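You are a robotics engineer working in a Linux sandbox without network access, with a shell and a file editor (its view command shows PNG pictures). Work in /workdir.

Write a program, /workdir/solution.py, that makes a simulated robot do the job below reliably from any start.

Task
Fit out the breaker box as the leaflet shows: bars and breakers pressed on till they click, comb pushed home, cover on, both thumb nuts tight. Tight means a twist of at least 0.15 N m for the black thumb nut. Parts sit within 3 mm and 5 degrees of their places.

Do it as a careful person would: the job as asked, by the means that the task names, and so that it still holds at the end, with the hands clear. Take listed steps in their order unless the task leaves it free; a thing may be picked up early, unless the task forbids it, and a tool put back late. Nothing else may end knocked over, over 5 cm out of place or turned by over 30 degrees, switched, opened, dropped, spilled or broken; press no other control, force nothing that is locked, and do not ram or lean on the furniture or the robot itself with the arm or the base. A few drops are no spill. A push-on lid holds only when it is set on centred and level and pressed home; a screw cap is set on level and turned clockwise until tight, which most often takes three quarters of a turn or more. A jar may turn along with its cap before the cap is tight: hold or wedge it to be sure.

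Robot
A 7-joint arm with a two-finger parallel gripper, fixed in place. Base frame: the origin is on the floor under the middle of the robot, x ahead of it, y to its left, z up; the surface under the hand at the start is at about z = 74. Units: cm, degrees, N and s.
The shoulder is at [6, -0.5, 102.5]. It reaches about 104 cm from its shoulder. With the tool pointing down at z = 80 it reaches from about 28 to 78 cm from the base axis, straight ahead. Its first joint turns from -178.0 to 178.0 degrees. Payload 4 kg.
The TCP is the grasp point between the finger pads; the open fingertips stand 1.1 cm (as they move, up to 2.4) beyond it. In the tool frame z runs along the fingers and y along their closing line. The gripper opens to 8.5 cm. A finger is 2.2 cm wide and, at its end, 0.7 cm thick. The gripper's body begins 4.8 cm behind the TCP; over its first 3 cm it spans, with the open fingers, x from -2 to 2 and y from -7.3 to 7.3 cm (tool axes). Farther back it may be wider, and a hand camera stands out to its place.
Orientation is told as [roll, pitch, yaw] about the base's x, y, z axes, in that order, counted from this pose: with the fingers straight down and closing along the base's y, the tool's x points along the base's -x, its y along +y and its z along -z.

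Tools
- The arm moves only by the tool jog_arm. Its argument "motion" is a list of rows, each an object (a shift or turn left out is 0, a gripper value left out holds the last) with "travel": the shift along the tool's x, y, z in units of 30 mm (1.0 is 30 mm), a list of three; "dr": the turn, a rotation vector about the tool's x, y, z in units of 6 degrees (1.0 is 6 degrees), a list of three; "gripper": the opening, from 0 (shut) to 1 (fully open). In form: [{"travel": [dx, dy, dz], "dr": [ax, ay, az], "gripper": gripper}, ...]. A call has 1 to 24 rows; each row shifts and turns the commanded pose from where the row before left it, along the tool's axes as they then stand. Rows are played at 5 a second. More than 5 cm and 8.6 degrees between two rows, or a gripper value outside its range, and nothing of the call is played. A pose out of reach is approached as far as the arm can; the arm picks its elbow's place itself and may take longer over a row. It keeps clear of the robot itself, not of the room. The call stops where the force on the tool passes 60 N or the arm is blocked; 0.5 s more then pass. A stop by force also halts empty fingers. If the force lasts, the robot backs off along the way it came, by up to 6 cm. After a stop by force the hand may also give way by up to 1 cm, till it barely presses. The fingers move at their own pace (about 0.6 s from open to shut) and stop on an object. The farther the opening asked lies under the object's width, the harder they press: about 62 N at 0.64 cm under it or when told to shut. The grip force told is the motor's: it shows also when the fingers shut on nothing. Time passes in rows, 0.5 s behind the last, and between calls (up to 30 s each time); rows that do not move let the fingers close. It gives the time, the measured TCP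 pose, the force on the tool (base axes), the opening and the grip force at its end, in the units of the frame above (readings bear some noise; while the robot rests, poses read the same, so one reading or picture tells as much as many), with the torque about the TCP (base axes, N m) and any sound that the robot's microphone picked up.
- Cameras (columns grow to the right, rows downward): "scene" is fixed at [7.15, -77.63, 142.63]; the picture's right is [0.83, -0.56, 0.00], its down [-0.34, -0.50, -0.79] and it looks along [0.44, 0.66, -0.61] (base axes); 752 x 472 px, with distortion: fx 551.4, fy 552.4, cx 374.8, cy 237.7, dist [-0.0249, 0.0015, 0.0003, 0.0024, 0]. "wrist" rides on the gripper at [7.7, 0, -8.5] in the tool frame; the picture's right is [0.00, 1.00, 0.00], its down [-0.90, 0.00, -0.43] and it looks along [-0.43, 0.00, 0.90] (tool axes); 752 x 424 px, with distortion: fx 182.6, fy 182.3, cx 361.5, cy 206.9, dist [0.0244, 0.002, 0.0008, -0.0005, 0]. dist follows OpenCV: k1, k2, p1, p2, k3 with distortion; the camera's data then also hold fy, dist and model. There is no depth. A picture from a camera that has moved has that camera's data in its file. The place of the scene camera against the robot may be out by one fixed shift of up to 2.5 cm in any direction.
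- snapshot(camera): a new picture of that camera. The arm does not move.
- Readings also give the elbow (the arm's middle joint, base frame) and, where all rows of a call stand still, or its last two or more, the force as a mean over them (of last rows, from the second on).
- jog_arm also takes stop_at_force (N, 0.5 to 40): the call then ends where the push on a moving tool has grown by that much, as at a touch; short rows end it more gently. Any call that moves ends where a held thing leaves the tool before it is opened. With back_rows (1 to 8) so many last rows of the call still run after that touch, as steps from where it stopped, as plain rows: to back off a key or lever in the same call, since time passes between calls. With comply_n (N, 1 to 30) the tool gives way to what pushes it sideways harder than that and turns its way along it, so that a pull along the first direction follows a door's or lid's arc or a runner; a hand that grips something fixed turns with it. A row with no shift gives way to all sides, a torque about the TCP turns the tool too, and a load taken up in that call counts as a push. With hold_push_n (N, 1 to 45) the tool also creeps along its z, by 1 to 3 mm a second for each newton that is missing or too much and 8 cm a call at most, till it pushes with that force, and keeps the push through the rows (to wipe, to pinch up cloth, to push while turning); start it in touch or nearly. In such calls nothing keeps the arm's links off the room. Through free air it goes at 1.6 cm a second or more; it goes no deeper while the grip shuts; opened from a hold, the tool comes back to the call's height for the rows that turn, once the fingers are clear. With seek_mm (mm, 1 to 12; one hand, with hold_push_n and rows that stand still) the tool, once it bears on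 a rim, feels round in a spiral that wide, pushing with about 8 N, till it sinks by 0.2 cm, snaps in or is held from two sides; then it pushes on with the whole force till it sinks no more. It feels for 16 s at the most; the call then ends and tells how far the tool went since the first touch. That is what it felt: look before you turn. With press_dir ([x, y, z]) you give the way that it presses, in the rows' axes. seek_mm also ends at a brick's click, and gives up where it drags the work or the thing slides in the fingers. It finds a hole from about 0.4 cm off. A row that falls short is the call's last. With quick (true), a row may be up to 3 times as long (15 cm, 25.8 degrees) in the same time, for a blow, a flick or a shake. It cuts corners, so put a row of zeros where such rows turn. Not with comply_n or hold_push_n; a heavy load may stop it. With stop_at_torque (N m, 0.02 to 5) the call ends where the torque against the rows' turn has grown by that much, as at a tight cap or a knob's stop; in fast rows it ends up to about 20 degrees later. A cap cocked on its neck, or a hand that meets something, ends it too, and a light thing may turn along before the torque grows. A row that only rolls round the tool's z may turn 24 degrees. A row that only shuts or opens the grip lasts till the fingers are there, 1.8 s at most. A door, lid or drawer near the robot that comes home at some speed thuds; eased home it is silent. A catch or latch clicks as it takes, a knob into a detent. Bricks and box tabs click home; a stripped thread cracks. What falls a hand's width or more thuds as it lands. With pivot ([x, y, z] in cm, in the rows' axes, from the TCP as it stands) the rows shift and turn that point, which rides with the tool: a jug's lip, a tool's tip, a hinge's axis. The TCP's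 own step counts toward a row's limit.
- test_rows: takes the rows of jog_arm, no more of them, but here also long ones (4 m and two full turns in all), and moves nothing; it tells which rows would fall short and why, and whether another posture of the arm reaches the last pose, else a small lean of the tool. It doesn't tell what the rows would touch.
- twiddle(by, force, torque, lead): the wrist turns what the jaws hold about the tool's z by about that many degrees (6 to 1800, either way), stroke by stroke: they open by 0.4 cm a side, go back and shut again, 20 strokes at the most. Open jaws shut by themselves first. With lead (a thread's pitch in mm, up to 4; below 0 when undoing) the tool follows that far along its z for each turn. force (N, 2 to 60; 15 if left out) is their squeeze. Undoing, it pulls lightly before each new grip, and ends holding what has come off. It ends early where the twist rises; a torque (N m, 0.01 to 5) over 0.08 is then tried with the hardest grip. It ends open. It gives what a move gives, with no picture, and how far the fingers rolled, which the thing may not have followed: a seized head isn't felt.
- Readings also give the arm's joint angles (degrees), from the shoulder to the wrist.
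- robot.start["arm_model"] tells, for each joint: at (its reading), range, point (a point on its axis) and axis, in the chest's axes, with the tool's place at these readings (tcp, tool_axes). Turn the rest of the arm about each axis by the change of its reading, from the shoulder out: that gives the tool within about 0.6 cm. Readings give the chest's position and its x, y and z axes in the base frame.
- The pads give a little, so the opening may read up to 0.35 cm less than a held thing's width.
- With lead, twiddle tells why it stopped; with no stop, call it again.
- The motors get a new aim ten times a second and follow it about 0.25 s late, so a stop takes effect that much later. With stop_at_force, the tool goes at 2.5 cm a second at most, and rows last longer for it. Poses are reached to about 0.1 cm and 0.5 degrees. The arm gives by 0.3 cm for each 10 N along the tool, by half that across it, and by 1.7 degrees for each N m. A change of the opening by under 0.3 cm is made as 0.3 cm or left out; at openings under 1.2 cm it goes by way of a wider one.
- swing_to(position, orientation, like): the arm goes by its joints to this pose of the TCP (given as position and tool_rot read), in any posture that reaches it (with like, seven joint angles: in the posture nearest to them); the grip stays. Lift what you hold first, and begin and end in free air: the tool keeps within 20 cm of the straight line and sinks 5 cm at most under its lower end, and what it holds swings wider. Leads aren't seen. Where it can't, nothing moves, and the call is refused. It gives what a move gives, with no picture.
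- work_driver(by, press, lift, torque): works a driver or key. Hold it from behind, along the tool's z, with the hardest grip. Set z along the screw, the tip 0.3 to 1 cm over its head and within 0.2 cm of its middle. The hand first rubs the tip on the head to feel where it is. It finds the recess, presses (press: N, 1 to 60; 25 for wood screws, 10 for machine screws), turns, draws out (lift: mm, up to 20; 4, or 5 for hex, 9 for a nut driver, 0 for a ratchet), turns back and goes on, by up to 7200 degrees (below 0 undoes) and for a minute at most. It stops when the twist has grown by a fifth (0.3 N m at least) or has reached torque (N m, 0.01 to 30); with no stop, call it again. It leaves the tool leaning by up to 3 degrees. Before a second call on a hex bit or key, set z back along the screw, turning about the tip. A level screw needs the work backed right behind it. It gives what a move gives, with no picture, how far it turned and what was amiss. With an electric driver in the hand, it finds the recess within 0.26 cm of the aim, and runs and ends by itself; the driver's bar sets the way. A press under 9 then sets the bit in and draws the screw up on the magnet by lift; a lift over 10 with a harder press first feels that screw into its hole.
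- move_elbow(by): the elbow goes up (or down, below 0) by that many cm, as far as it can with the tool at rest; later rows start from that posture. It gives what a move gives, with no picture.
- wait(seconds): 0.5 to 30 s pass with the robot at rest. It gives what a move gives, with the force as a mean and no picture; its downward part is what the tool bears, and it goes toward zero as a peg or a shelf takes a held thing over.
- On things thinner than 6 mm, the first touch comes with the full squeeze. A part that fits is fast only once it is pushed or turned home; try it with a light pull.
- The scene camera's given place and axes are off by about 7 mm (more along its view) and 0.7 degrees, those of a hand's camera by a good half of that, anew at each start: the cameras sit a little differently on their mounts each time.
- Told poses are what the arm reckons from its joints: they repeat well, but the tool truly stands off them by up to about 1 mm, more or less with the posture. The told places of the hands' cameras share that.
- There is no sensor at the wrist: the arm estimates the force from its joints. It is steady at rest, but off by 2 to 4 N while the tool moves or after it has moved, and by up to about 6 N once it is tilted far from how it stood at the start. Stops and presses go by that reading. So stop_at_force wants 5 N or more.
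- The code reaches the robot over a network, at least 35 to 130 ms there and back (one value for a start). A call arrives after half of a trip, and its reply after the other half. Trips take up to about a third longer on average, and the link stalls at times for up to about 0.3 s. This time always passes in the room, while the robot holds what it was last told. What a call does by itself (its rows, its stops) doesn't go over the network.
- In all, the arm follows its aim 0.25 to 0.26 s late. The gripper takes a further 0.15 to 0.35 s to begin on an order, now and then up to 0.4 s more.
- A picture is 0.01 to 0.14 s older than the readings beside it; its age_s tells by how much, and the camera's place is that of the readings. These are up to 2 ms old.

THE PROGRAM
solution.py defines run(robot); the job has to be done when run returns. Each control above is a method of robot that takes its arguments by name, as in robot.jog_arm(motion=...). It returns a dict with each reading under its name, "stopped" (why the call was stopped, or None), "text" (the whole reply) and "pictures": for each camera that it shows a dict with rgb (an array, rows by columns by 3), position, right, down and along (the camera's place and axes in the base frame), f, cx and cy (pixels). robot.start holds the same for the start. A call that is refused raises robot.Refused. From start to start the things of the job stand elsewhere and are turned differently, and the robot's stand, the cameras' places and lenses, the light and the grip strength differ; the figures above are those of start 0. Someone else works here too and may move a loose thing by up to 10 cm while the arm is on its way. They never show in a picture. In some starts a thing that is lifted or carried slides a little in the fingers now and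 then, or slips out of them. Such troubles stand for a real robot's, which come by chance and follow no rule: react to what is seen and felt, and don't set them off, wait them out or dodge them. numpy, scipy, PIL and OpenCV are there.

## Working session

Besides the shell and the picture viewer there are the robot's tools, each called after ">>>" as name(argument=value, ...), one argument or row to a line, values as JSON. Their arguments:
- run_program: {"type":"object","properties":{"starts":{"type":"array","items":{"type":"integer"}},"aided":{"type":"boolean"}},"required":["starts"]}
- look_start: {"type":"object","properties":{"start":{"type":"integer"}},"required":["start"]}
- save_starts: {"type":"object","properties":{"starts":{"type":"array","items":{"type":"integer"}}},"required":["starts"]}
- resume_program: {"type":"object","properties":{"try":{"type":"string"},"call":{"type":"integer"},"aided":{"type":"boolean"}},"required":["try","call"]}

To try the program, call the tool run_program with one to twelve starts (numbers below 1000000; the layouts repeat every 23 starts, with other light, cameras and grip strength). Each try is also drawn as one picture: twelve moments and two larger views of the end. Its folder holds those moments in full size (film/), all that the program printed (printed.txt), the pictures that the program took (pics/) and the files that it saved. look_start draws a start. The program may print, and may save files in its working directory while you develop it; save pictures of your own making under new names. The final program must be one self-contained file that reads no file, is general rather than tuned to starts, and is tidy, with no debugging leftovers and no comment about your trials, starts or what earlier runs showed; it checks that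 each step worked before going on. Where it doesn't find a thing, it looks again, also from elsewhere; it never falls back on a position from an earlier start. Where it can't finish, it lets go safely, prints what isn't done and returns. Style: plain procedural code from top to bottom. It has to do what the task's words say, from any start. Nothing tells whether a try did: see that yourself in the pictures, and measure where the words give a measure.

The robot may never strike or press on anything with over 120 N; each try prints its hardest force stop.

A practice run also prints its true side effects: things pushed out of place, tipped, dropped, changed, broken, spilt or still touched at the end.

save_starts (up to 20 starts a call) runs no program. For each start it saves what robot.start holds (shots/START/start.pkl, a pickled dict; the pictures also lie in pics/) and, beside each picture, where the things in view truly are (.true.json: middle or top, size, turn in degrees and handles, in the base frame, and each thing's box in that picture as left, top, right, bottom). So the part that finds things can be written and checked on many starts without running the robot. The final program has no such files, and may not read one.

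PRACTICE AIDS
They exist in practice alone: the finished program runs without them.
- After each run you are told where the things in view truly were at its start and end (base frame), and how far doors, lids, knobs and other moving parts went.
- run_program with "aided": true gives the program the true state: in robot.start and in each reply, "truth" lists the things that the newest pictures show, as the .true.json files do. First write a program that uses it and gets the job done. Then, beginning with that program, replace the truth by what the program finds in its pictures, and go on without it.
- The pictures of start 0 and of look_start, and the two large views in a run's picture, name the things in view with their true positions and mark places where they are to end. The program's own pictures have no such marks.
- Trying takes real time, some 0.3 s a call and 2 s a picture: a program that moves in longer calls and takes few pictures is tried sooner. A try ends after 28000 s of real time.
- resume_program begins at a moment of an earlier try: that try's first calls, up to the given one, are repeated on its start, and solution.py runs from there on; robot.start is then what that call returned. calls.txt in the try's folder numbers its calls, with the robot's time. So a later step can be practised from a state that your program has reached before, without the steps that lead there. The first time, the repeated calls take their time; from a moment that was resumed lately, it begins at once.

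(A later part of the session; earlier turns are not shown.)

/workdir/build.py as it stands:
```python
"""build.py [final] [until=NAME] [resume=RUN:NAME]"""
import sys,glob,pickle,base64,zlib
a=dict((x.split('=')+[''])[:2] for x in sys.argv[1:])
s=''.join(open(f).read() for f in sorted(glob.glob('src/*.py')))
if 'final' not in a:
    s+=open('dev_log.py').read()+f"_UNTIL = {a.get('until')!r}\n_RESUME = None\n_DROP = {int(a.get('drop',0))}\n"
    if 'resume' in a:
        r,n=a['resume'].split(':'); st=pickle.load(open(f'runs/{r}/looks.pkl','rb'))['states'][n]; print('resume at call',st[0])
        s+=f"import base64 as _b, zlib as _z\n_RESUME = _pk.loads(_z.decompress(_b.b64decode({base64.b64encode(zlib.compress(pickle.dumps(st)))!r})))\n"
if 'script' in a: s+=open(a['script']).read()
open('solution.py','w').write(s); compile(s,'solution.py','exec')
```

>>> run_program(
  starts=[110,111,112,113,114,115,116,117,118,119,120,121],
)

```text
start 110: the program ran to its end; ended at 1151 s after 480 calls; force stops 0; side effects: none; picture: runs/040_start110/film.png
truly, at the start (base frame, cm): breaker box base middle [58.5, 1.0, 77.8], turned -90.0 degrees; orange comb busbar middle [64.0, 42.3, 74.8], turned -82.0 degrees; breaker box cover middle [56.0, -37.9, 76.7], turned -90.0 degrees; red main switch middle [62.2, 16.7, 77.5], turned -84.0 degrees; earth leakage unit middle [62.3, 23.0, 77.5], turned -99.0 degrees; white breaker middle [55.5, 28.7, 77.5], turned -95.0 degrees; grey breaker middle [50.9, 15.9, 77.5], turned -76.0 degrees; grey breaker middle [53.1, 33.4, 77.5], turned -91.0 degrees; black breaker middle [51.1, 23.9, 77.5], turned -96.0 degrees; blue neutral bar middle [53.2, 53.5, 74.7], turned 82.0 degrees; green earth bar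 middle [55.0, 38.5, 74.7], turned 145.0 degrees; black thumb nut middle [51.9, -18.7, 74.7], turned -32.0 degrees; black thumb nut middle [46.8, 6.8, 74.7], turned 130.0 degrees; leaflet middle [77.4, 1.0, 87.3], turned -90.0 degrees
truly, at the end (base frame, cm): breaker box base middle [58.5, 1.0, 77.8], turned -90.0 degrees; breaker box cover middle [58.5, 1.1, 78.5], turned -90.0 degrees; red main switch middle [58.5, 6.6, 78.3], turned -90.0 degrees; earth leakage unit middle [58.5, 2.9, 78.3], turned -90.0 degrees; white breaker middle [58.5, 0.1, 78.3], turned -90.0 degrees; grey breaker middle [58.5, -3.6, 78.3], turned -90.0 degrees; grey breaker middle [58.5, -1.8, 78.3], turned -90.0 degrees; black breaker middle [58.5, -5.5, 78.3], turned -90.0 degrees; black thumb nut middle [52.1, 10.7, 80.5], turned 64.0 degrees; black thumb nut middle [64.9, -8.7, 80.5], turned 13.0 degrees; leaflet middle [77.4, 1.0, 87.3], turned -90.0 degrees

start 111: the program ran to its end; ended at 1187 s after 456 calls; force stops 0; side effects: none; picture: runs/040_start111/film.png
truly, at the start (base frame, cm): breaker box base middle [54.4, -9.5, 77.8], turned 95.0 degrees; orange comb busbar middle [64.1, 28.3, 74.8], turned -86.0 degrees; breaker box cover middle [55.4, -42.7, 76.7], turned -82.0 degrees; red main switch middle [62.5, 7.2, 77.5], turned -77.0 degrees; earth leakage unit middle [62.0, 13.8, 77.5], turned -86.0 degrees; white breaker middle [52.1, 17.6, 77.5], turned -90.0 degrees; grey breaker middle [49.5, 8.8, 77.5], turned -87.0 degrees; grey breaker middle [55.9, 23.3, 77.5], turned -90.0 degrees; black breaker middle [51.9, 13.8, 77.5], turned -88.0 degrees; blue neutral bar middle [48.1, 25.6, 74.7], turned -88.0 degrees; green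 earth bar middle [58.7, 36.4, 74.7], turned -103.0 degrees; black thumb nut middle [50.4, -27.7, 74.7], turned -81.0 degrees; black thumb nut middle [63.5, -24.6, 74.7], turned -145.0 degrees; leaflet middle [78.6, -8.1, 87.3], turned -89.0 degrees
truly, at the end (base frame, cm): breaker box base middle [54.4, -9.5, 77.8], turned 95.0 degrees; breaker box cover middle [54.4, -9.6, 78.5], turned 94.0 degrees; red main switch middle [54.8, -15.0, 78.3], turned 95.0 degrees; earth leakage unit middle [54.5, -11.3, 78.3], turned 95.0 degrees; white breaker middle [54.3, -8.6, 78.3], turned 95.0 degrees; grey breaker middle [54.0, -4.9, 78.3], turned 95.0 degrees; grey breaker middle [54.2, -6.7, 78.3], turned 95.0 degrees; black breaker middle [53.9, -3.0, 78.3], turned 95.0 degrees; black thumb nut middle [47.2, -0.3, 80.5], turned -165.0 degrees; black thumb nut middle [61.5, -18.7, 80.5], turned -57.0 degrees; leaflet middle [78.6, -8.1, 87.3], turned -89.0 degrees; leaflet middle [77.6, -54.0, 87.3], turned 90.0 degrees

start 112: the program ran to its end; ended at 1498 s after 652 calls; force stops 0; side effects: none; picture: runs/040_start112/film.png
truly, at the start (base frame, cm): breaker box base middle [73.5, -14.0, 77.8], turned -90.0 degrees; orange comb busbar middle [65.5, 25.0, 74.8], turned 7.0 degrees; breaker box cover middle [70.8, -47.4, 76.7], turned 95.0 degrees; red main switch middle [77.0, 2.4, 77.5], turned -93.0 degrees; earth leakage unit middle [77.0, 11.2, 77.5], turned -116.0 degrees; white breaker middle [66.0, 12.9, 77.5], turned -101.0 degrees; grey breaker middle [66.8, 2.0, 77.5], turned -95.0 degrees; grey breaker middle [64.9, 18.1, 77.5], turned -75.0 degrees; black breaker middle [65.1, 6.2, 77.5], turned -95.0 degrees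; blue neutral bar middle [66.6, 32.7, 74.7], turned 100.0 degrees; green earth bar middle [74.2, 21.7, 74.7], turned 95.0 degrees; black thumb nut middle [69.6, -29.6, 74.7], turned 101.0 degrees; black thumb nut middle [62.1, -27.9, 74.7], turned 97.0 degrees
truly, at the end (base frame, cm): breaker box base middle [65.8, -13.9, 77.8], turned -90.0 degrees; breaker box cover middle [65.8, -14.0, 78.5], turned -90.0 degrees; red main switch middle [65.8, -8.3, 78.3], turned -90.0 degrees; earth leakage unit middle [65.8, -12.0, 78.3], turned -90.0 degrees; white breaker middle [65.8, -14.8, 78.3], turned -90.0 degrees; grey breaker middle [65.8, -18.5, 78.3], turned -90.0 degrees; grey breaker middle [65.8, -16.6, 78.3], turned -90.0 degrees; black breaker middle [65.9, -20.3, 78.3], turned -90.0 degrees; black thumb nut middle [72.3, -23.5, 80.5], turned -172.0 degrees; black thumb nut middle [59.4, -4.2, 80.5], turned 172.0 degrees; leaflet middle [92.4, -14.0, 87.3], turned -90.0 degrees
Trying again: it slipped out of the fingers
Trying again: it slipped out of the fingers
Trying again: it slipped out of the fingers
Trying again: it slipped out of the fingers
Trying again: it slipped out of the fingers

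start 113: the program ran to its end; ended at 1165 s after 482 calls; force stops 0; side effects: none; picture: runs/040_start113/film.png
truly, at the start (base frame, cm): breaker box base middle [68.5, 6.0, 77.8], turned -90.0 degrees; orange comb busbar middle [73.5, 43.9, 74.8], turned -89.0 degrees; breaker box cover middle [65.9, -25.8, 76.7], turned -91.0 degrees; red main switch middle [71.9, 24.3, 77.5], turned -87.0 degrees; earth leakage unit middle [71.9, 29.8, 77.5], turned -93.0 degrees; white breaker middle [61.9, 33.1, 77.5], turned -81.0 degrees; grey breaker middle [60.9, 22.8, 77.5], turned -85.0 degrees; grey breaker middle [64.8, 40.4, 77.5], turned -69.0 degrees; black breaker middle [61.5, 27.7, 77.5], turned -98.0 degrees; blue neutral bar middle [57.0, 49.0, 74.7], turned -108.0 degrees; green earth bar middle [73.1, 55.8, 74.7], turned 1.0 degrees; black thumb nut middle [57.0, -11.1, 74.7], turned 159.0 degrees; black thumb nut middle [56.5, 9.5, 74.7], turned -142.0 degrees
truly, at the end (base frame, cm): breaker box base middle [68.5, 6.0, 77.8], turned -90.0 degrees; breaker box cover middle [68.4, 6.0, 78.5], turned -91.0 degrees; red main switch middle [68.5, 11.5, 78.3], turned -90.0 degrees; earth leakage unit middle [68.5, 7.8, 78.3], turned -90.0 degrees; white breaker middle [68.5, 5.1, 78.3], turned -90.0 degrees; grey breaker middle [68.5, 1.4, 78.3], turned -90.0 degrees; grey breaker middle [68.5, 3.2, 78.3], turned -90.0 degrees; black breaker middle [68.5, -0.5, 78.3], turned -90.0 degrees; black thumb nut middle [74.9, -3.7, 80.5], turned -100.0 degrees; black thumb nut middle [62.1, 15.7, 80.5], turned -61.0 degrees; leaflet middle [87.4, 6.0, 87.3], turned -90.0 degrees

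start 114: the program ran to its end; ended at 1287 s after 545 calls; force stops 0; side effects: none; picture: runs/040_start114/film.png
truly, at the start (base frame, cm): breaker box base middle [58.5, -9.0, 77.8], turned -90.0 degrees; orange comb busbar middle [53.2, 44.2, 74.8], turned -43.0 degrees; breaker box cover middle [58.5, -40.0, 76.7], turned -90.0 degrees; red main switch middle [62.0, 8.7, 77.5], turned -79.0 degrees; earth leakage unit middle [61.2, 22.3, 75.8], turned 126.0 degrees; white breaker middle [51.1, 19.9, 77.5], turned -85.0 degrees; grey breaker middle [51.3, 8.1, 77.5], turned -97.0 degrees; grey breaker middle [49.6, 24.1, 77.5], turned -95.0 degrees; black breaker middle [51.6, 13.2, 77.5], turned -89.0 degrees; blue neutral bar middle [48.9, 30.2, 74.7], turned 160.0 degrees; green earth bar middle [63.6, 33.2, 74.7], turned 95.0 degrees; black thumb nut middle [44.3, -8.7, 74.7], turned 60.0 degrees; black thumb nut middle [54.9, -25.8, 74.7], turned -25.0 degrees
truly, at the end (base frame, cm): breaker box base middle [58.5, -9.0, 77.8], turned -90.0 degrees; breaker box cover middle [58.5, -9.0, 78.5], turned -90.0 degrees; red main switch middle [58.5, -3.4, 78.3], turned -90.0 degrees; earth leakage unit middle [58.5, -7.1, 78.3], turned -90.0 degrees; white breaker middle [58.5, -9.9, 78.3], turned -90.0 degrees; grey breaker middle [58.5, -11.8, 78.3], turned -90.0 degrees; grey breaker middle [58.5, -13.6, 78.3], turned -90.0 degrees; black breaker middle [58.5, -15.5, 78.3], turned -90.0 degrees; black thumb nut middle [64.9, -18.7, 80.5], turned 148.0 degrees; black thumb nut middle [52.1, 0.7, 80.5], turned 71.0 degrees; leaflet middle [77.4, -9.0, 87.3], turned -90.0 degrees
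Trying again: it slipped out of the fingers

start 115: the program ran to its end; ended at 1135 s after 476 calls; force stops 0; side effects: none; picture: runs/040_start115/film.png
truly, at the start (base frame, cm): breaker box base middle [57.6, -17.8, 77.8], turned -94.0 degrees; orange comb busbar middle [49.7, 29.7, 74.8], turned -12.0 degrees; breaker box cover middle [58.5, -45.0, 76.7], turned -90.0 degrees; red main switch middle [62.0, 2.4, 77.5], turned -86.0 degrees; earth leakage unit middle [61.7, 9.8, 77.5], turned -82.0 degrees; white breaker middle [49.8, 12.1, 77.5], turned -96.0 degrees; grey breaker middle [54.5, -3.2, 77.5], turned -84.0 degrees; grey breaker middle [51.7, 22.1, 77.5], turned -92.0 degrees; black breaker middle [50.9, 5.8, 77.5], turned -90.0 degrees; blue neutral bar middle [62.5, 33.3, 74.7], turned 179.0 degrees; green earth bar middle [60.8, 22.9, 74.7], turned -112.0 degrees; black thumb nut middle [45.4, -26.1, 74.7], turned 73.0 degrees; black thumb nut middle [47.2, -33.2, 74.7], turned 113.0 degrees; leaflet middle [77.4, -14.0, 87.3], turned -90.0 degrees
truly, at the end (base frame, cm): breaker box base middle [57.6, -17.8, 77.8], turned -94.0 degrees; breaker box cover middle [57.6, -17.8, 78.5], turned -94.0 degrees; red main switch middle [58.0, -12.2, 78.3], turned -94.0 degrees; earth leakage unit middle [57.7, -15.9, 78.3], turned -94.0 degrees; white breaker middle [57.6, -18.7, 78.3], turned -94.0 degrees; grey breaker middle [57.3, -22.4, 78.3], turned -94.0 degrees; grey breaker middle [57.4, -20.5, 78.3], turned -94.0 degrees; black breaker middle [57.2, -24.2, 78.3], turned -94.0 degrees; black thumb nut middle [63.4, -27.9, 80.5], turned -47.0 degrees; black thumb nut middle [51.9, -7.7, 80.5], turned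 -156.0 degrees; leaflet middle [77.4, -14.0, 87.3], turned -90.0 degrees

start 116: the program ran to its end; ended at 1241 s after 534 calls; force stops 0; side effects: none; picture: runs/040_start116/film.png
truly, at the start (base frame, cm): breaker box base middle [68.5, -9.0, 77.8], turned -90.0 degrees; orange comb busbar middle [75.0, 29.0, 74.8], turned -93.0 degrees; breaker box cover middle [65.2, -45.8, 76.7], turned 100.0 degrees; red main switch middle [71.9, 8.6, 77.5], turned -94.0 degrees; earth leakage unit middle [73.5, 15.0, 77.5], turned -90.0 degrees; white breaker middle [60.7, 17.4, 77.5], turned -93.0 degrees; grey breaker middle [60.2, 7.7, 77.5], turned -80.0 degrees; grey breaker middle [63.0, 23.8, 77.5], turned -118.0 degrees; black breaker middle [62.2, 12.7, 77.5], turned -89.0 degrees; blue neutral bar middle [56.3, -1.4, 74.7], turned 68.0 degrees; green earth bar middle [68.6, 36.5, 74.7], turned -147.0 degrees; black thumb nut middle [56.0, -11.3, 74.7], turned 175.0 degrees; black thumb nut middle [67.5, -24.9, 74.7], turned 18.0 degrees
truly, at the end (base frame, cm): breaker box base middle [67.6, -9.0, 77.8], turned -90.0 degrees; breaker box cover middle [67.6, -8.9, 78.5], turned -90.0 degrees; red main switch middle [67.6, -3.4, 78.3], turned -90.0 degrees; earth leakage unit middle [67.6, -7.1, 78.3], turned -90.0 degrees; white breaker middle [67.6, -9.9, 78.3], turned -90.0 degrees; grey breaker middle [67.6, -13.6, 78.3], turned -90.0 degrees; grey breaker middle [67.6, -11.7, 78.3], turned -90.0 degrees; black breaker middle [67.6, -15.4, 78.3], turned -90.0 degrees; black thumb nut middle [74.0, -18.7, 80.5], turned 63.0 degrees; black thumb nut middle [61.2, 0.7, 80.5], turned 112.0 degrees; leaflet middle [87.4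, -9.0, 87.3], turned -90.0 degrees
Trying again: it slipped out of the fingers

start 117: the program ran to its end; ended at 1100 s after 453 calls; force stops 0; side effects: none; picture: runs/040_start117/film.png
truly, at the start (base frame, cm): breaker box base middle [53.5, 1.0, 77.8], turned -90.0 degrees; orange comb busbar middle [58.2, 36.5, 74.8], turned -86.0 degrees; breaker box cover middle [51.4, -38.7, 76.7], turned -86.0 degrees; red main switch middle [57.1, 17.2, 77.5], turned -88.0 degrees; earth leakage unit middle [57.1, 24.6, 77.5], turned -85.0 degrees; white breaker middle [44.8, 29.5, 77.5], turned -91.0 degrees; grey breaker middle [45.9, 16.9, 77.5], turned -93.0 degrees; grey breaker middle [47.1, 34.3, 77.5], turned -72.0 degrees; black breaker middle [45.7, 22.7, 77.5], turned -89.0 degrees; blue neutral bar middle [46.0, 44.1, 74.7], turned -108.0 degrees; green earth bar middle [54.8, 48.7, 74.7], turned 16.0 degrees; black thumb nut middle [44.3, -16.4, 74.7], turned 40.0 degrees; black thumb nut middle [39.0, -0.1, 74.7], turned 177.0 degrees; leaflet middle [72.4, 1.0, 87.3], turned -90.0 degrees
truly, at the end (base frame, cm): breaker box base middle [53.5, 1.0, 77.8], turned -90.0 degrees; breaker box cover middle [53.4, 1.0, 78.5], turned -90.0 degrees; red main switch middle [53.5, 6.5, 78.3], turned -90.0 degrees; earth leakage unit middle [53.5, 2.8, 78.3], turned -90.0 degrees; white breaker middle [53.5, 0.1, 78.3], turned -90.0 degrees; grey breaker middle [53.4, -3.6, 78.3], turned -90.0 degrees; grey breaker middle [53.4, -1.8, 78.3], turned -90.0 degrees; black breaker middle [53.4, -5.5, 78.3], turned -90.0 degrees; black thumb nut middle [47.1, 10.7, 80.5], turned 130.0 degrees; black thumb nut middle [59.8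, -8.7, 80.5], turned -80.0 degrees; leaflet middle [72.4, 1.0, 87.3], turned -90.0 degrees

start 118: the program ran to its end; ended at 1254 s after 528 calls; force stops 0; side effects: none; picture: runs/040_start118/film.png
truly, at the start (base frame, cm): breaker box base middle [62.6, -10.0, 77.8], turned -91.0 degrees; orange comb busbar middle [67.4, 39.4, 74.8], turned -106.0 degrees; breaker box cover middle [62.1, -42.1, 76.7], turned -92.0 degrees; red main switch middle [67.5, 9.4, 77.5], turned -76.0 degrees; earth leakage unit middle [67.7, 22.9, 75.8], turned -117.0 degrees; white breaker middle [55.8, 19.9, 77.5], turned -90.0 degrees; grey breaker middle [56.9, 6.2, 77.5], turned -77.0 degrees; grey breaker middle [54.1, 27.7, 77.5], turned -88.0 degrees; black breaker middle [55.5, 11.9, 77.5], turned -100.0 degrees; blue neutral bar middle [60.1, 35.3, 74.7], turned 81.0 degrees; green earth bar middle [57.2, 43.9, 74.7], turned 98.0 degrees; black thumb nut middle [50.6, -5.3, 74.7], turned 37.0 degrees; black thumb nut middle [67.9, -27.8, 74.7], turned -87.0 degrees; leaflet middle [82.4, -9.0, 87.3], turned -90.0 degrees
truly, at the end (base frame, cm): breaker box base middle [62.6, -10.1, 77.8], turned -91.0 degrees; breaker box cover middle [62.5, -10.0, 78.5], turned -91.0 degrees; red main switch middle [62.6, -4.5, 78.3], turned -91.0 degrees; earth leakage unit middle [62.6, -8.2, 78.3], turned -91.0 degrees; white breaker middle [62.6, -11.0, 78.3], turned -91.0 degrees; grey breaker middle [62.5, -14.7, 78.3], turned -91.0 degrees; grey breaker middle [62.5, -12.8, 78.3], turned -91.0 degrees; black breaker middle [62.5, -16.5, 78.3], turned -91.0 degrees; black thumb nut middle [56.3, -0.3, 80.5], turned -93.0 degrees; black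 thumb nut middle [68.8, -19.8, 80.5], turned 8.0 degrees; leaflet middle [82.4, -9.0, 87.3], turned -90.0 degrees
Trying again: it slipped out of the fingers

start 119: the program ran to its end; ended at 1277 s after 495 calls; force stops 0; side effects: none; picture: runs/040_start119/film.png
truly, at the start (base frame, cm): breaker box base middle [67.2, -8.4, 77.8], turned -89.0 degrees; orange comb busbar middle [72.1, 30.3, 74.8], turned 90.0 degrees; breaker box cover middle [65.8, -45.7, 76.7], turned 81.0 degrees; red main switch middle [72.1, 8.7, 77.5], turned -98.0 degrees; earth leakage unit middle [72.3, 14.7, 77.5], turned -86.0 degrees; white breaker middle [59.6, 18.2, 77.5], turned -78.0 degrees; grey breaker middle [60.2, 7.1, 77.5], turned -84.0 degrees; grey breaker middle [60.6, 23.8, 77.5], turned -83.0 degrees; black breaker middle [61.6, 11.8, 77.5], turned -95.0 degrees; blue neutral bar middle [58.0, 37.5, 74.7], turned -161.0 degrees; green earth bar middle [63.8, 34.3, 75.1], turned -100.0 degrees; black thumb nut middle [64.2, -28.5, 74.7], turned -118.0 degrees; black thumb nut middle [69.7, -27.0, 74.7], turned -118.0 degrees
truly, at the end (base frame, cm): breaker box base middle [67.2, -8.4, 77.8], turned -89.0 degrees; breaker box cover middle [67.2, -8.4, 78.5], turned -89.0 degrees; red main switch middle [67.1, -2.9, 78.3], turned -89.0 degrees; earth leakage unit middle [67.2, -6.6, 78.3], turned -89.0 degrees; white breaker middle [67.3, -9.3, 78.3], turned -89.0 degrees; grey breaker middle [67.3, -11.2, 78.3], turned -89.0 degrees; grey breaker middle [67.3, -13.0, 78.3], turned -89.0 degrees; black breaker middle [67.4, -14.9, 78.3], turned -89.0 degrees; black thumb nut middle [73.8, -18.0, 80.5], turned -15.0 degrees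; black thumb nut middle [60.7, 1.2, 80.5], turned -37.0 degrees; leaflet middle [87.7, -10.0, 87.3], turned -90.0 degrees

start 120: the program ran to its end; ended at 1315 s after 531 calls; force stops 0; side effects: none; picture: runs/040_start120/film.png
truly, at the start (base frame, cm): breaker box base middle [63.5, 6.0, 77.8], turned -90.0 degrees; orange comb busbar middle [67.4, 50.5, 74.8], turned -93.0 degrees; breaker box cover middle [59.4, -19.4, 76.7], turned -90.0 degrees; red main switch middle [65.0, 24.0, 75.8], turned 165.0 degrees; earth leakage unit middle [67.1, 32.4, 75.8], turned 60.0 degrees; white breaker middle [56.7, 33.7, 77.5], turned -73.0 degrees; grey breaker middle [56.7, 20.6, 77.5], turned -102.0 degrees; grey breaker middle [64.6, 40.6, 77.5], turned -67.0 degrees; black breaker middle [56.8, 26.3, 77.5], turned -83.0 degrees; blue neutral bar middle [55.2, 41.8, 74.7], turned 60.0 degrees; green earth bar middle [59.5, 52.6, 74.7], turned -60.0 degrees; black thumb nut middle [52.1, 4.7, 74.7], turned 166.0 degrees; black thumb nut middle [51.8, 14.1, 74.7], turned 3.0 degrees
truly, at the end (base frame, cm): breaker box base middle [63.5, 6.0, 77.8], turned -90.0 degrees; breaker box cover middle [63.4, 6.1, 78.5], turned -90.0 degrees; red main switch middle [63.5, 11.5, 78.3], turned -90.0 degrees; earth leakage unit middle [63.5, 7.8, 78.3], turned -90.0 degrees; white breaker middle [63.5, 5.1, 78.3], turned -90.0 degrees; grey breaker middle [63.5, 3.2, 78.3], turned -90.0 degrees; grey breaker middle [63.5, 1.4, 78.3], turned -90.0 degrees; black breaker middle [63.5, -0.5, 78.3], turned -90.0 degrees; black thumb nut middle [57.1, 15.7, 80.5], turned -98.0 degrees; black thumb nut middle [69.9, -3.7, 80.5], turned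 -121.0 degrees; leaflet middle [83.7, 4.9, 87.3], turned -91.0 degrees

start 121: the program ran to its end; ended at 1212 s after 526 calls; force stops 0; side effects: none; picture: runs/040_start121/film.png
truly, at the start (base frame, cm): breaker box base middle [56.8, 0.0, 77.8], turned -87.0 degrees; orange comb busbar middle [62.7, 33.4, 74.8], turned -85.0 degrees; breaker box cover middle [58.5, -30.0, 76.7], turned -90.0 degrees; red main switch middle [62.9, 17.9, 77.5], turned -100.0 degrees; earth leakage unit middle [62.5, 23.9, 77.5], turned -89.0 degrees; white breaker middle [49.2, 29.7, 77.5], turned -87.0 degrees; grey breaker middle [51.1, 18.4, 77.5], turned -80.0 degrees; grey breaker middle [53.6, 36.3, 77.5], turned -102.0 degrees; black breaker middle [52.0, 22.5, 77.5], turned -90.0 degrees; blue neutral bar middle [45.9, 24.4, 74.7], turned -91.0 degrees; green earth bar middle [49.5, 43.2, 74.7], turned 30.0 degrees; black thumb nut middle [44.9, -7.2, 74.7], turned -18.0 degrees; black thumb nut middle [47.0, -20.7, 74.7], turned 28.0 degrees
truly, at the end (base frame, cm): breaker box base middle [56.8, 0.0, 77.8], turned -87.0 degrees; breaker box cover middle [56.7, 0.0, 78.5], turned -87.0 degrees; red main switch middle [56.5, 5.5, 78.3], turned -87.0 degrees; earth leakage unit middle [56.7, 1.8, 78.3], turned -87.0 degrees; white breaker middle [56.8, -0.9, 78.3], turned -87.0 degrees; grey breaker middle [57.0, -4.6, 78.3], turned -87.0 degrees; grey breaker middle [56.9, -2.8, 78.3], turned -87.0 degrees; black breaker middle [57.1, -6.5, 78.3], turned -87.0 degrees; black thumb nut middle [63.7, -9.4, 80.5], turned -134.0 degrees; black thumb nut middle [49.9, 9.3, 80.5], turned 120.0 degrees; leaflet middle [78.1, 0.4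, 87.3], turned -89.0 degrees
Trying again: it slipped out of the fingers
Trying again: it slipped out of the fingers
```

```bash
cd /workdir; cmp solution.py final_040.py && echo same; ls runs/040_start112 | head; ls runs/040_start112/film; ls runs/040_start112/pics | tail -4; tail -12 runs/040_start112/calls.txt | cut -c1-220; for s in runs/040_start*; do echo $s $(grep -c twiddle $s/calls.txt) $(cat $s/printed.txt | grep -vc "slipped"); done
```

```text
same
calls.txt
film
film.png
pics
printed.txt
solution.py
00_0s.png
01_48s.png
02_99s.png
03_142s.png
04_220s.png
05_312s.png
06_481s.png
07_661s.png
08_814s.png
09_954s.png
10_1250s.png
11_1498s.png
681_wrist.json
681_wrist.png
704_wrist.json
704_wrist.png
641 1471.7 s jog_arm
642 1472.5 s jog_arm
643 1475.7 s jog_arm
644 1476.8 s wait
645 1476.9 s snapshot
646 1481.5 s jog_arm
647 1482.3 s jog_arm
648 1483.1 s jog_arm
649 1494.7 s twiddle
650 1495.5 s jog_arm
651 1496.5 s jog_arm
652 1498.0 s jog_arm
runs/040_start110 9 0
runs/040_start111 9 0
runs/040_start112 9 0
runs/040_start113 9 0
runs/040_start114 9 0
runs/040_start115 9 0
runs/040_start116 9 0
runs/040_start117 9 0
runs/040_start118 9 0
runs/040_start119 9 0
runs/040_start120 9 0
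runs/040_start121 9 0
```

View /workdir/runs/040_start112/film.png

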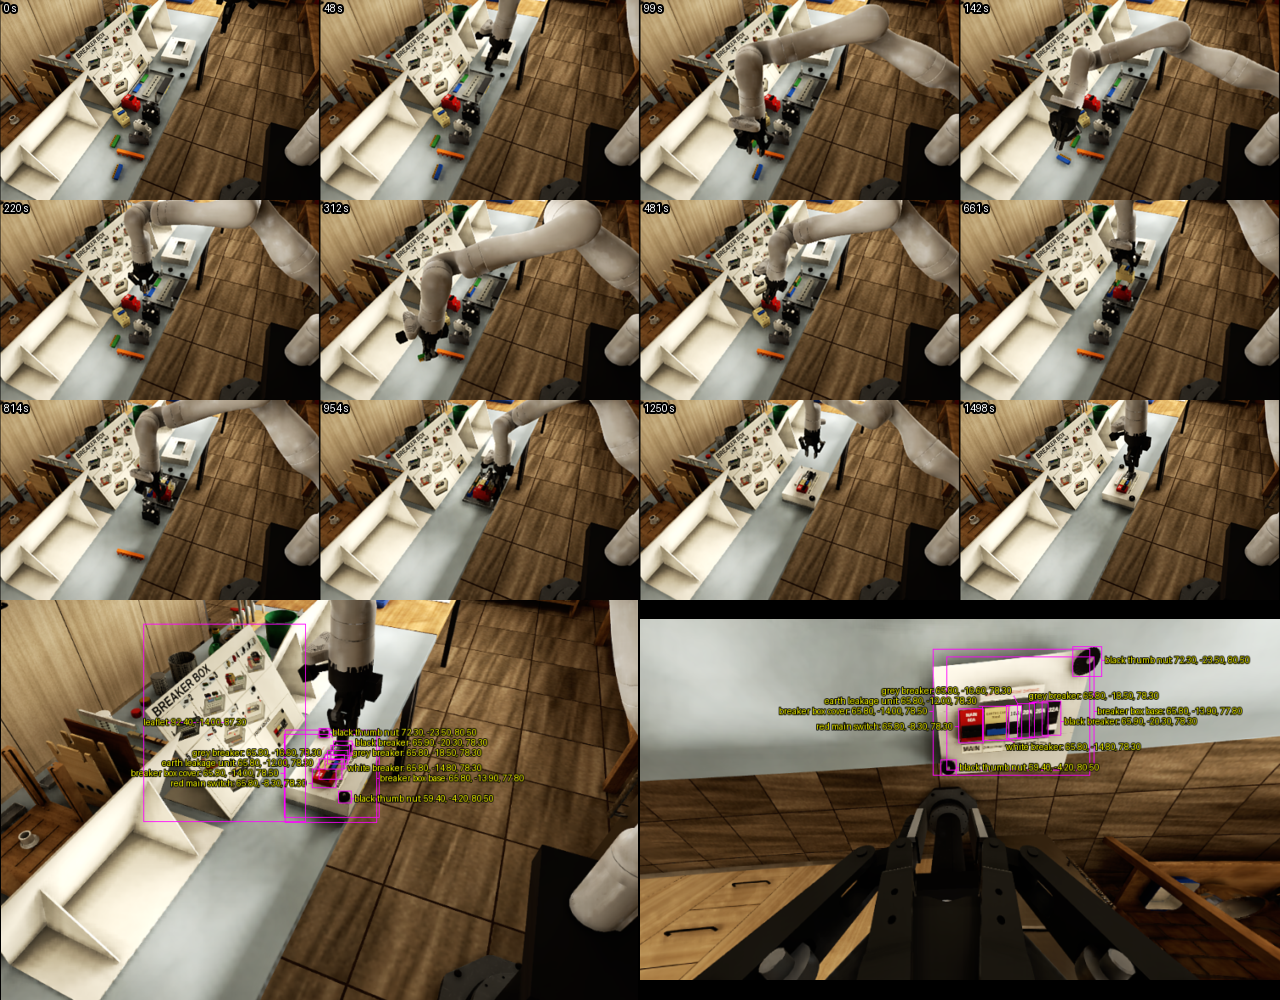

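```bash
cd /workdir; export OMP_NUM_THREADS=1; ls runs/040_start110/pics | grep png | tail -14 | tr '\n' ' '; cat runs/040_start110/pics/$(ls runs/040_start110/pics | grep json | tail -1) | head -c 700; echo; ls runs/040_start110/pics | grep -c png; cat > hid.py <<'EOF'
"""last picture of each try in which the comb shows (orange), and the last picture"""
import cv2,glob,sys,numpy as np
T=[]
for run in sorted(glob.glob(f'runs/{sys.argv[1]}_*')):
    fs=sorted(glob.glob(run+'/pics/*_wrist.png')); best=None
    for f in fs[::-1]:
        im=cv2.imread(f); h=cv2.cvtColor(im[:300],cv2.COLOR_BGR2HSV)
        m=((h[...,0]>8)&(h[...,0]<20)&(h[...,1]>200)&(h[...,2]>150)).astype(np.uint8); m=cv2.morphologyEx(m,cv2.MORPH_OPEN,np.ones((5,5)))
        n,lab,st,c=cv2.connectedComponentsWithStats(m)
        if n>1 and st[1:,4].max()>500:
            x,y=c[1+st[1:,4].argmax()].astype(int); im=cv2.copyMakeBorder(im,200,200,200,200,0); t=cv2.resize(im[y+200-110:y+200+110,x+200-130:x+200+130],None,fx=1.7,fy=1.7,interpolation=cv2.INTER_CUBIC)
            cv2.putText(t,run[14:]+' '+f[-13:-10],(4,20),0,.7,(0,255,255),2); T.append(t); break
T+=[T[0]*0]*(-len(T)%4); cv2.imwrite('v/hid.png',np.vstack([np.hstack(T[i:i+4]) for i in range(0,len(T),4)]))
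EOF
python hid.py 040
```

```text
383_wrist.png 390_wrist.png 395_wrist.png 407_wrist.png 414_wrist.png 421_wrist.png 425_wrist.png 451_wrist.png 460_wrist.png 464_wrist.png 490_wrist.png 497_wrist.png 501_wrist.png 526_wrist.png {"position": [59.55, 12.53, 94.07], "right": [0.2101, -0.9777, -0.005], "down": [-0.8815, -0.1916, 0.4317], "along": [-0.423, -0.0863, -0.902], "f": 182.6, "cx": 361.5, "cy": 206.9, "fy": 182.3, "dist": [0.0244, 0.002, 0.0008, -0.0005, 0], "model": "radial", "age_s": 0.049}
62
```

View /workdir/v/hid.png

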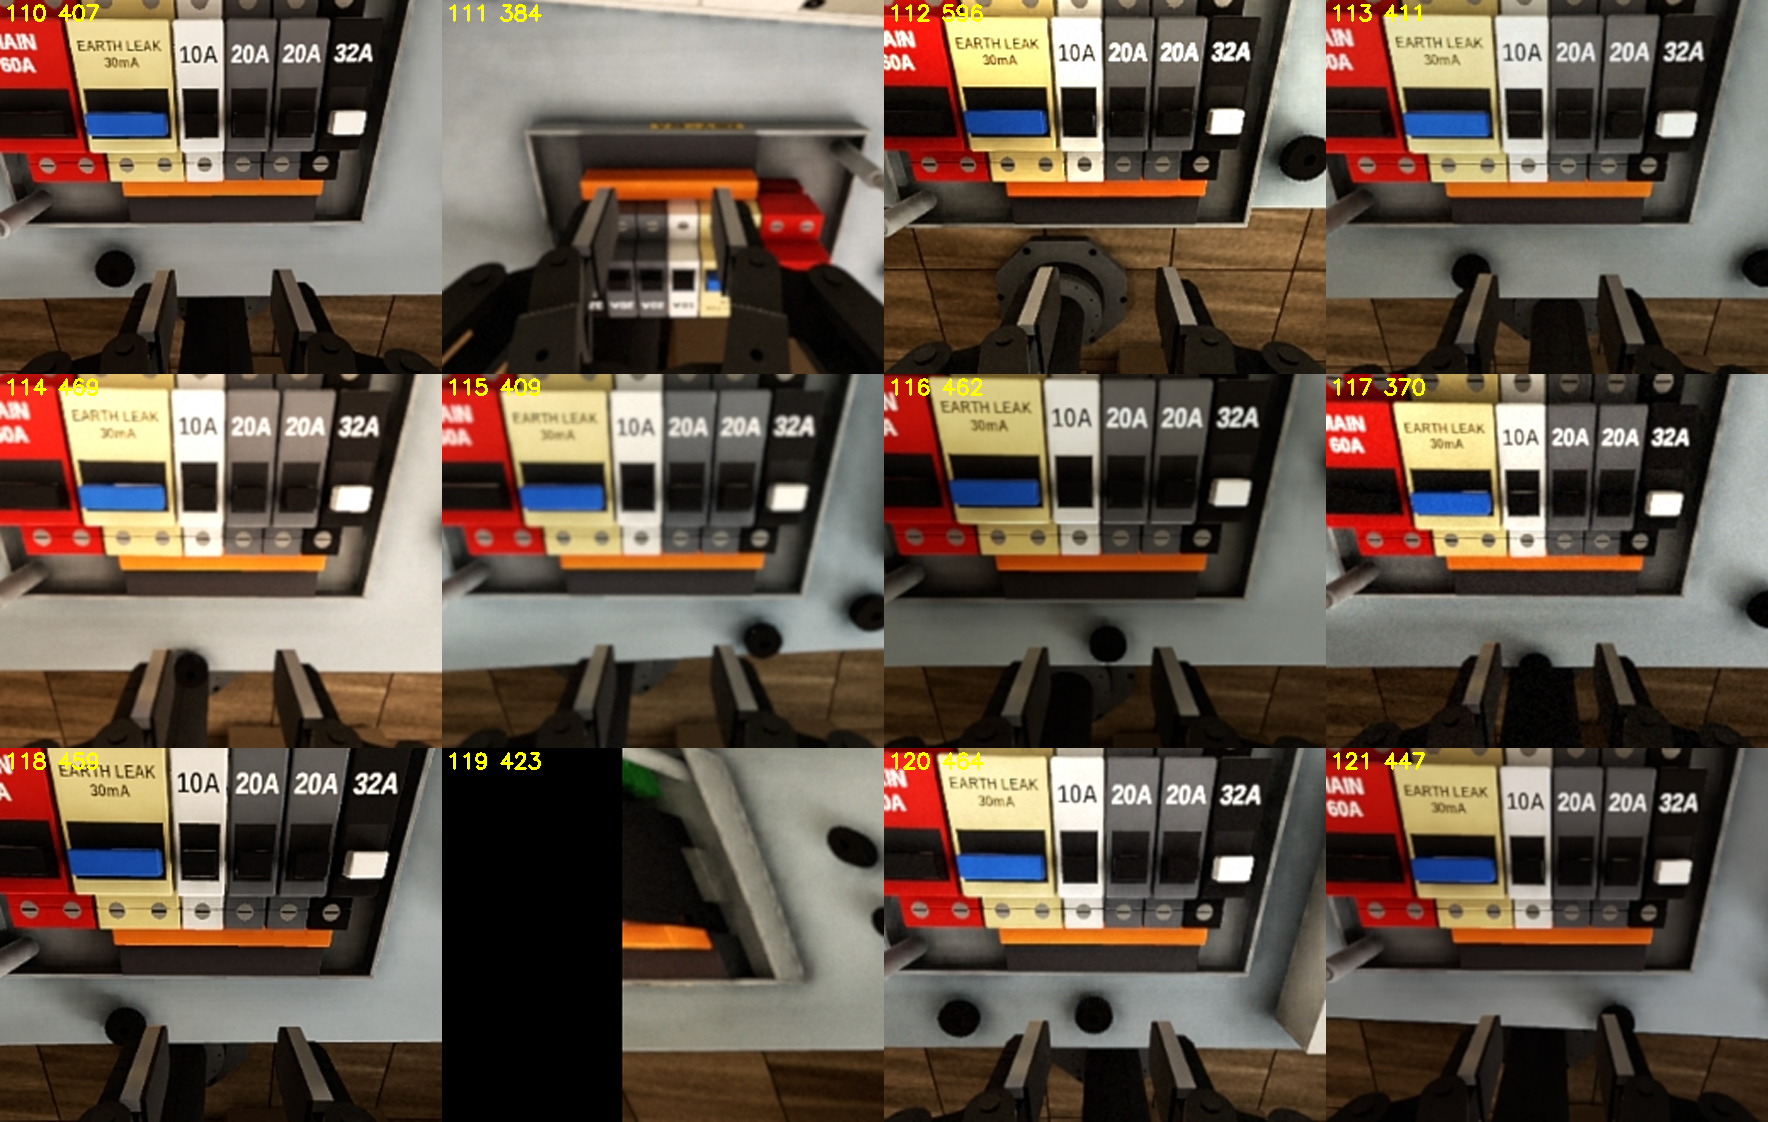

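```bash
cd /workdir; python build.py
```

```text
(no output)
```

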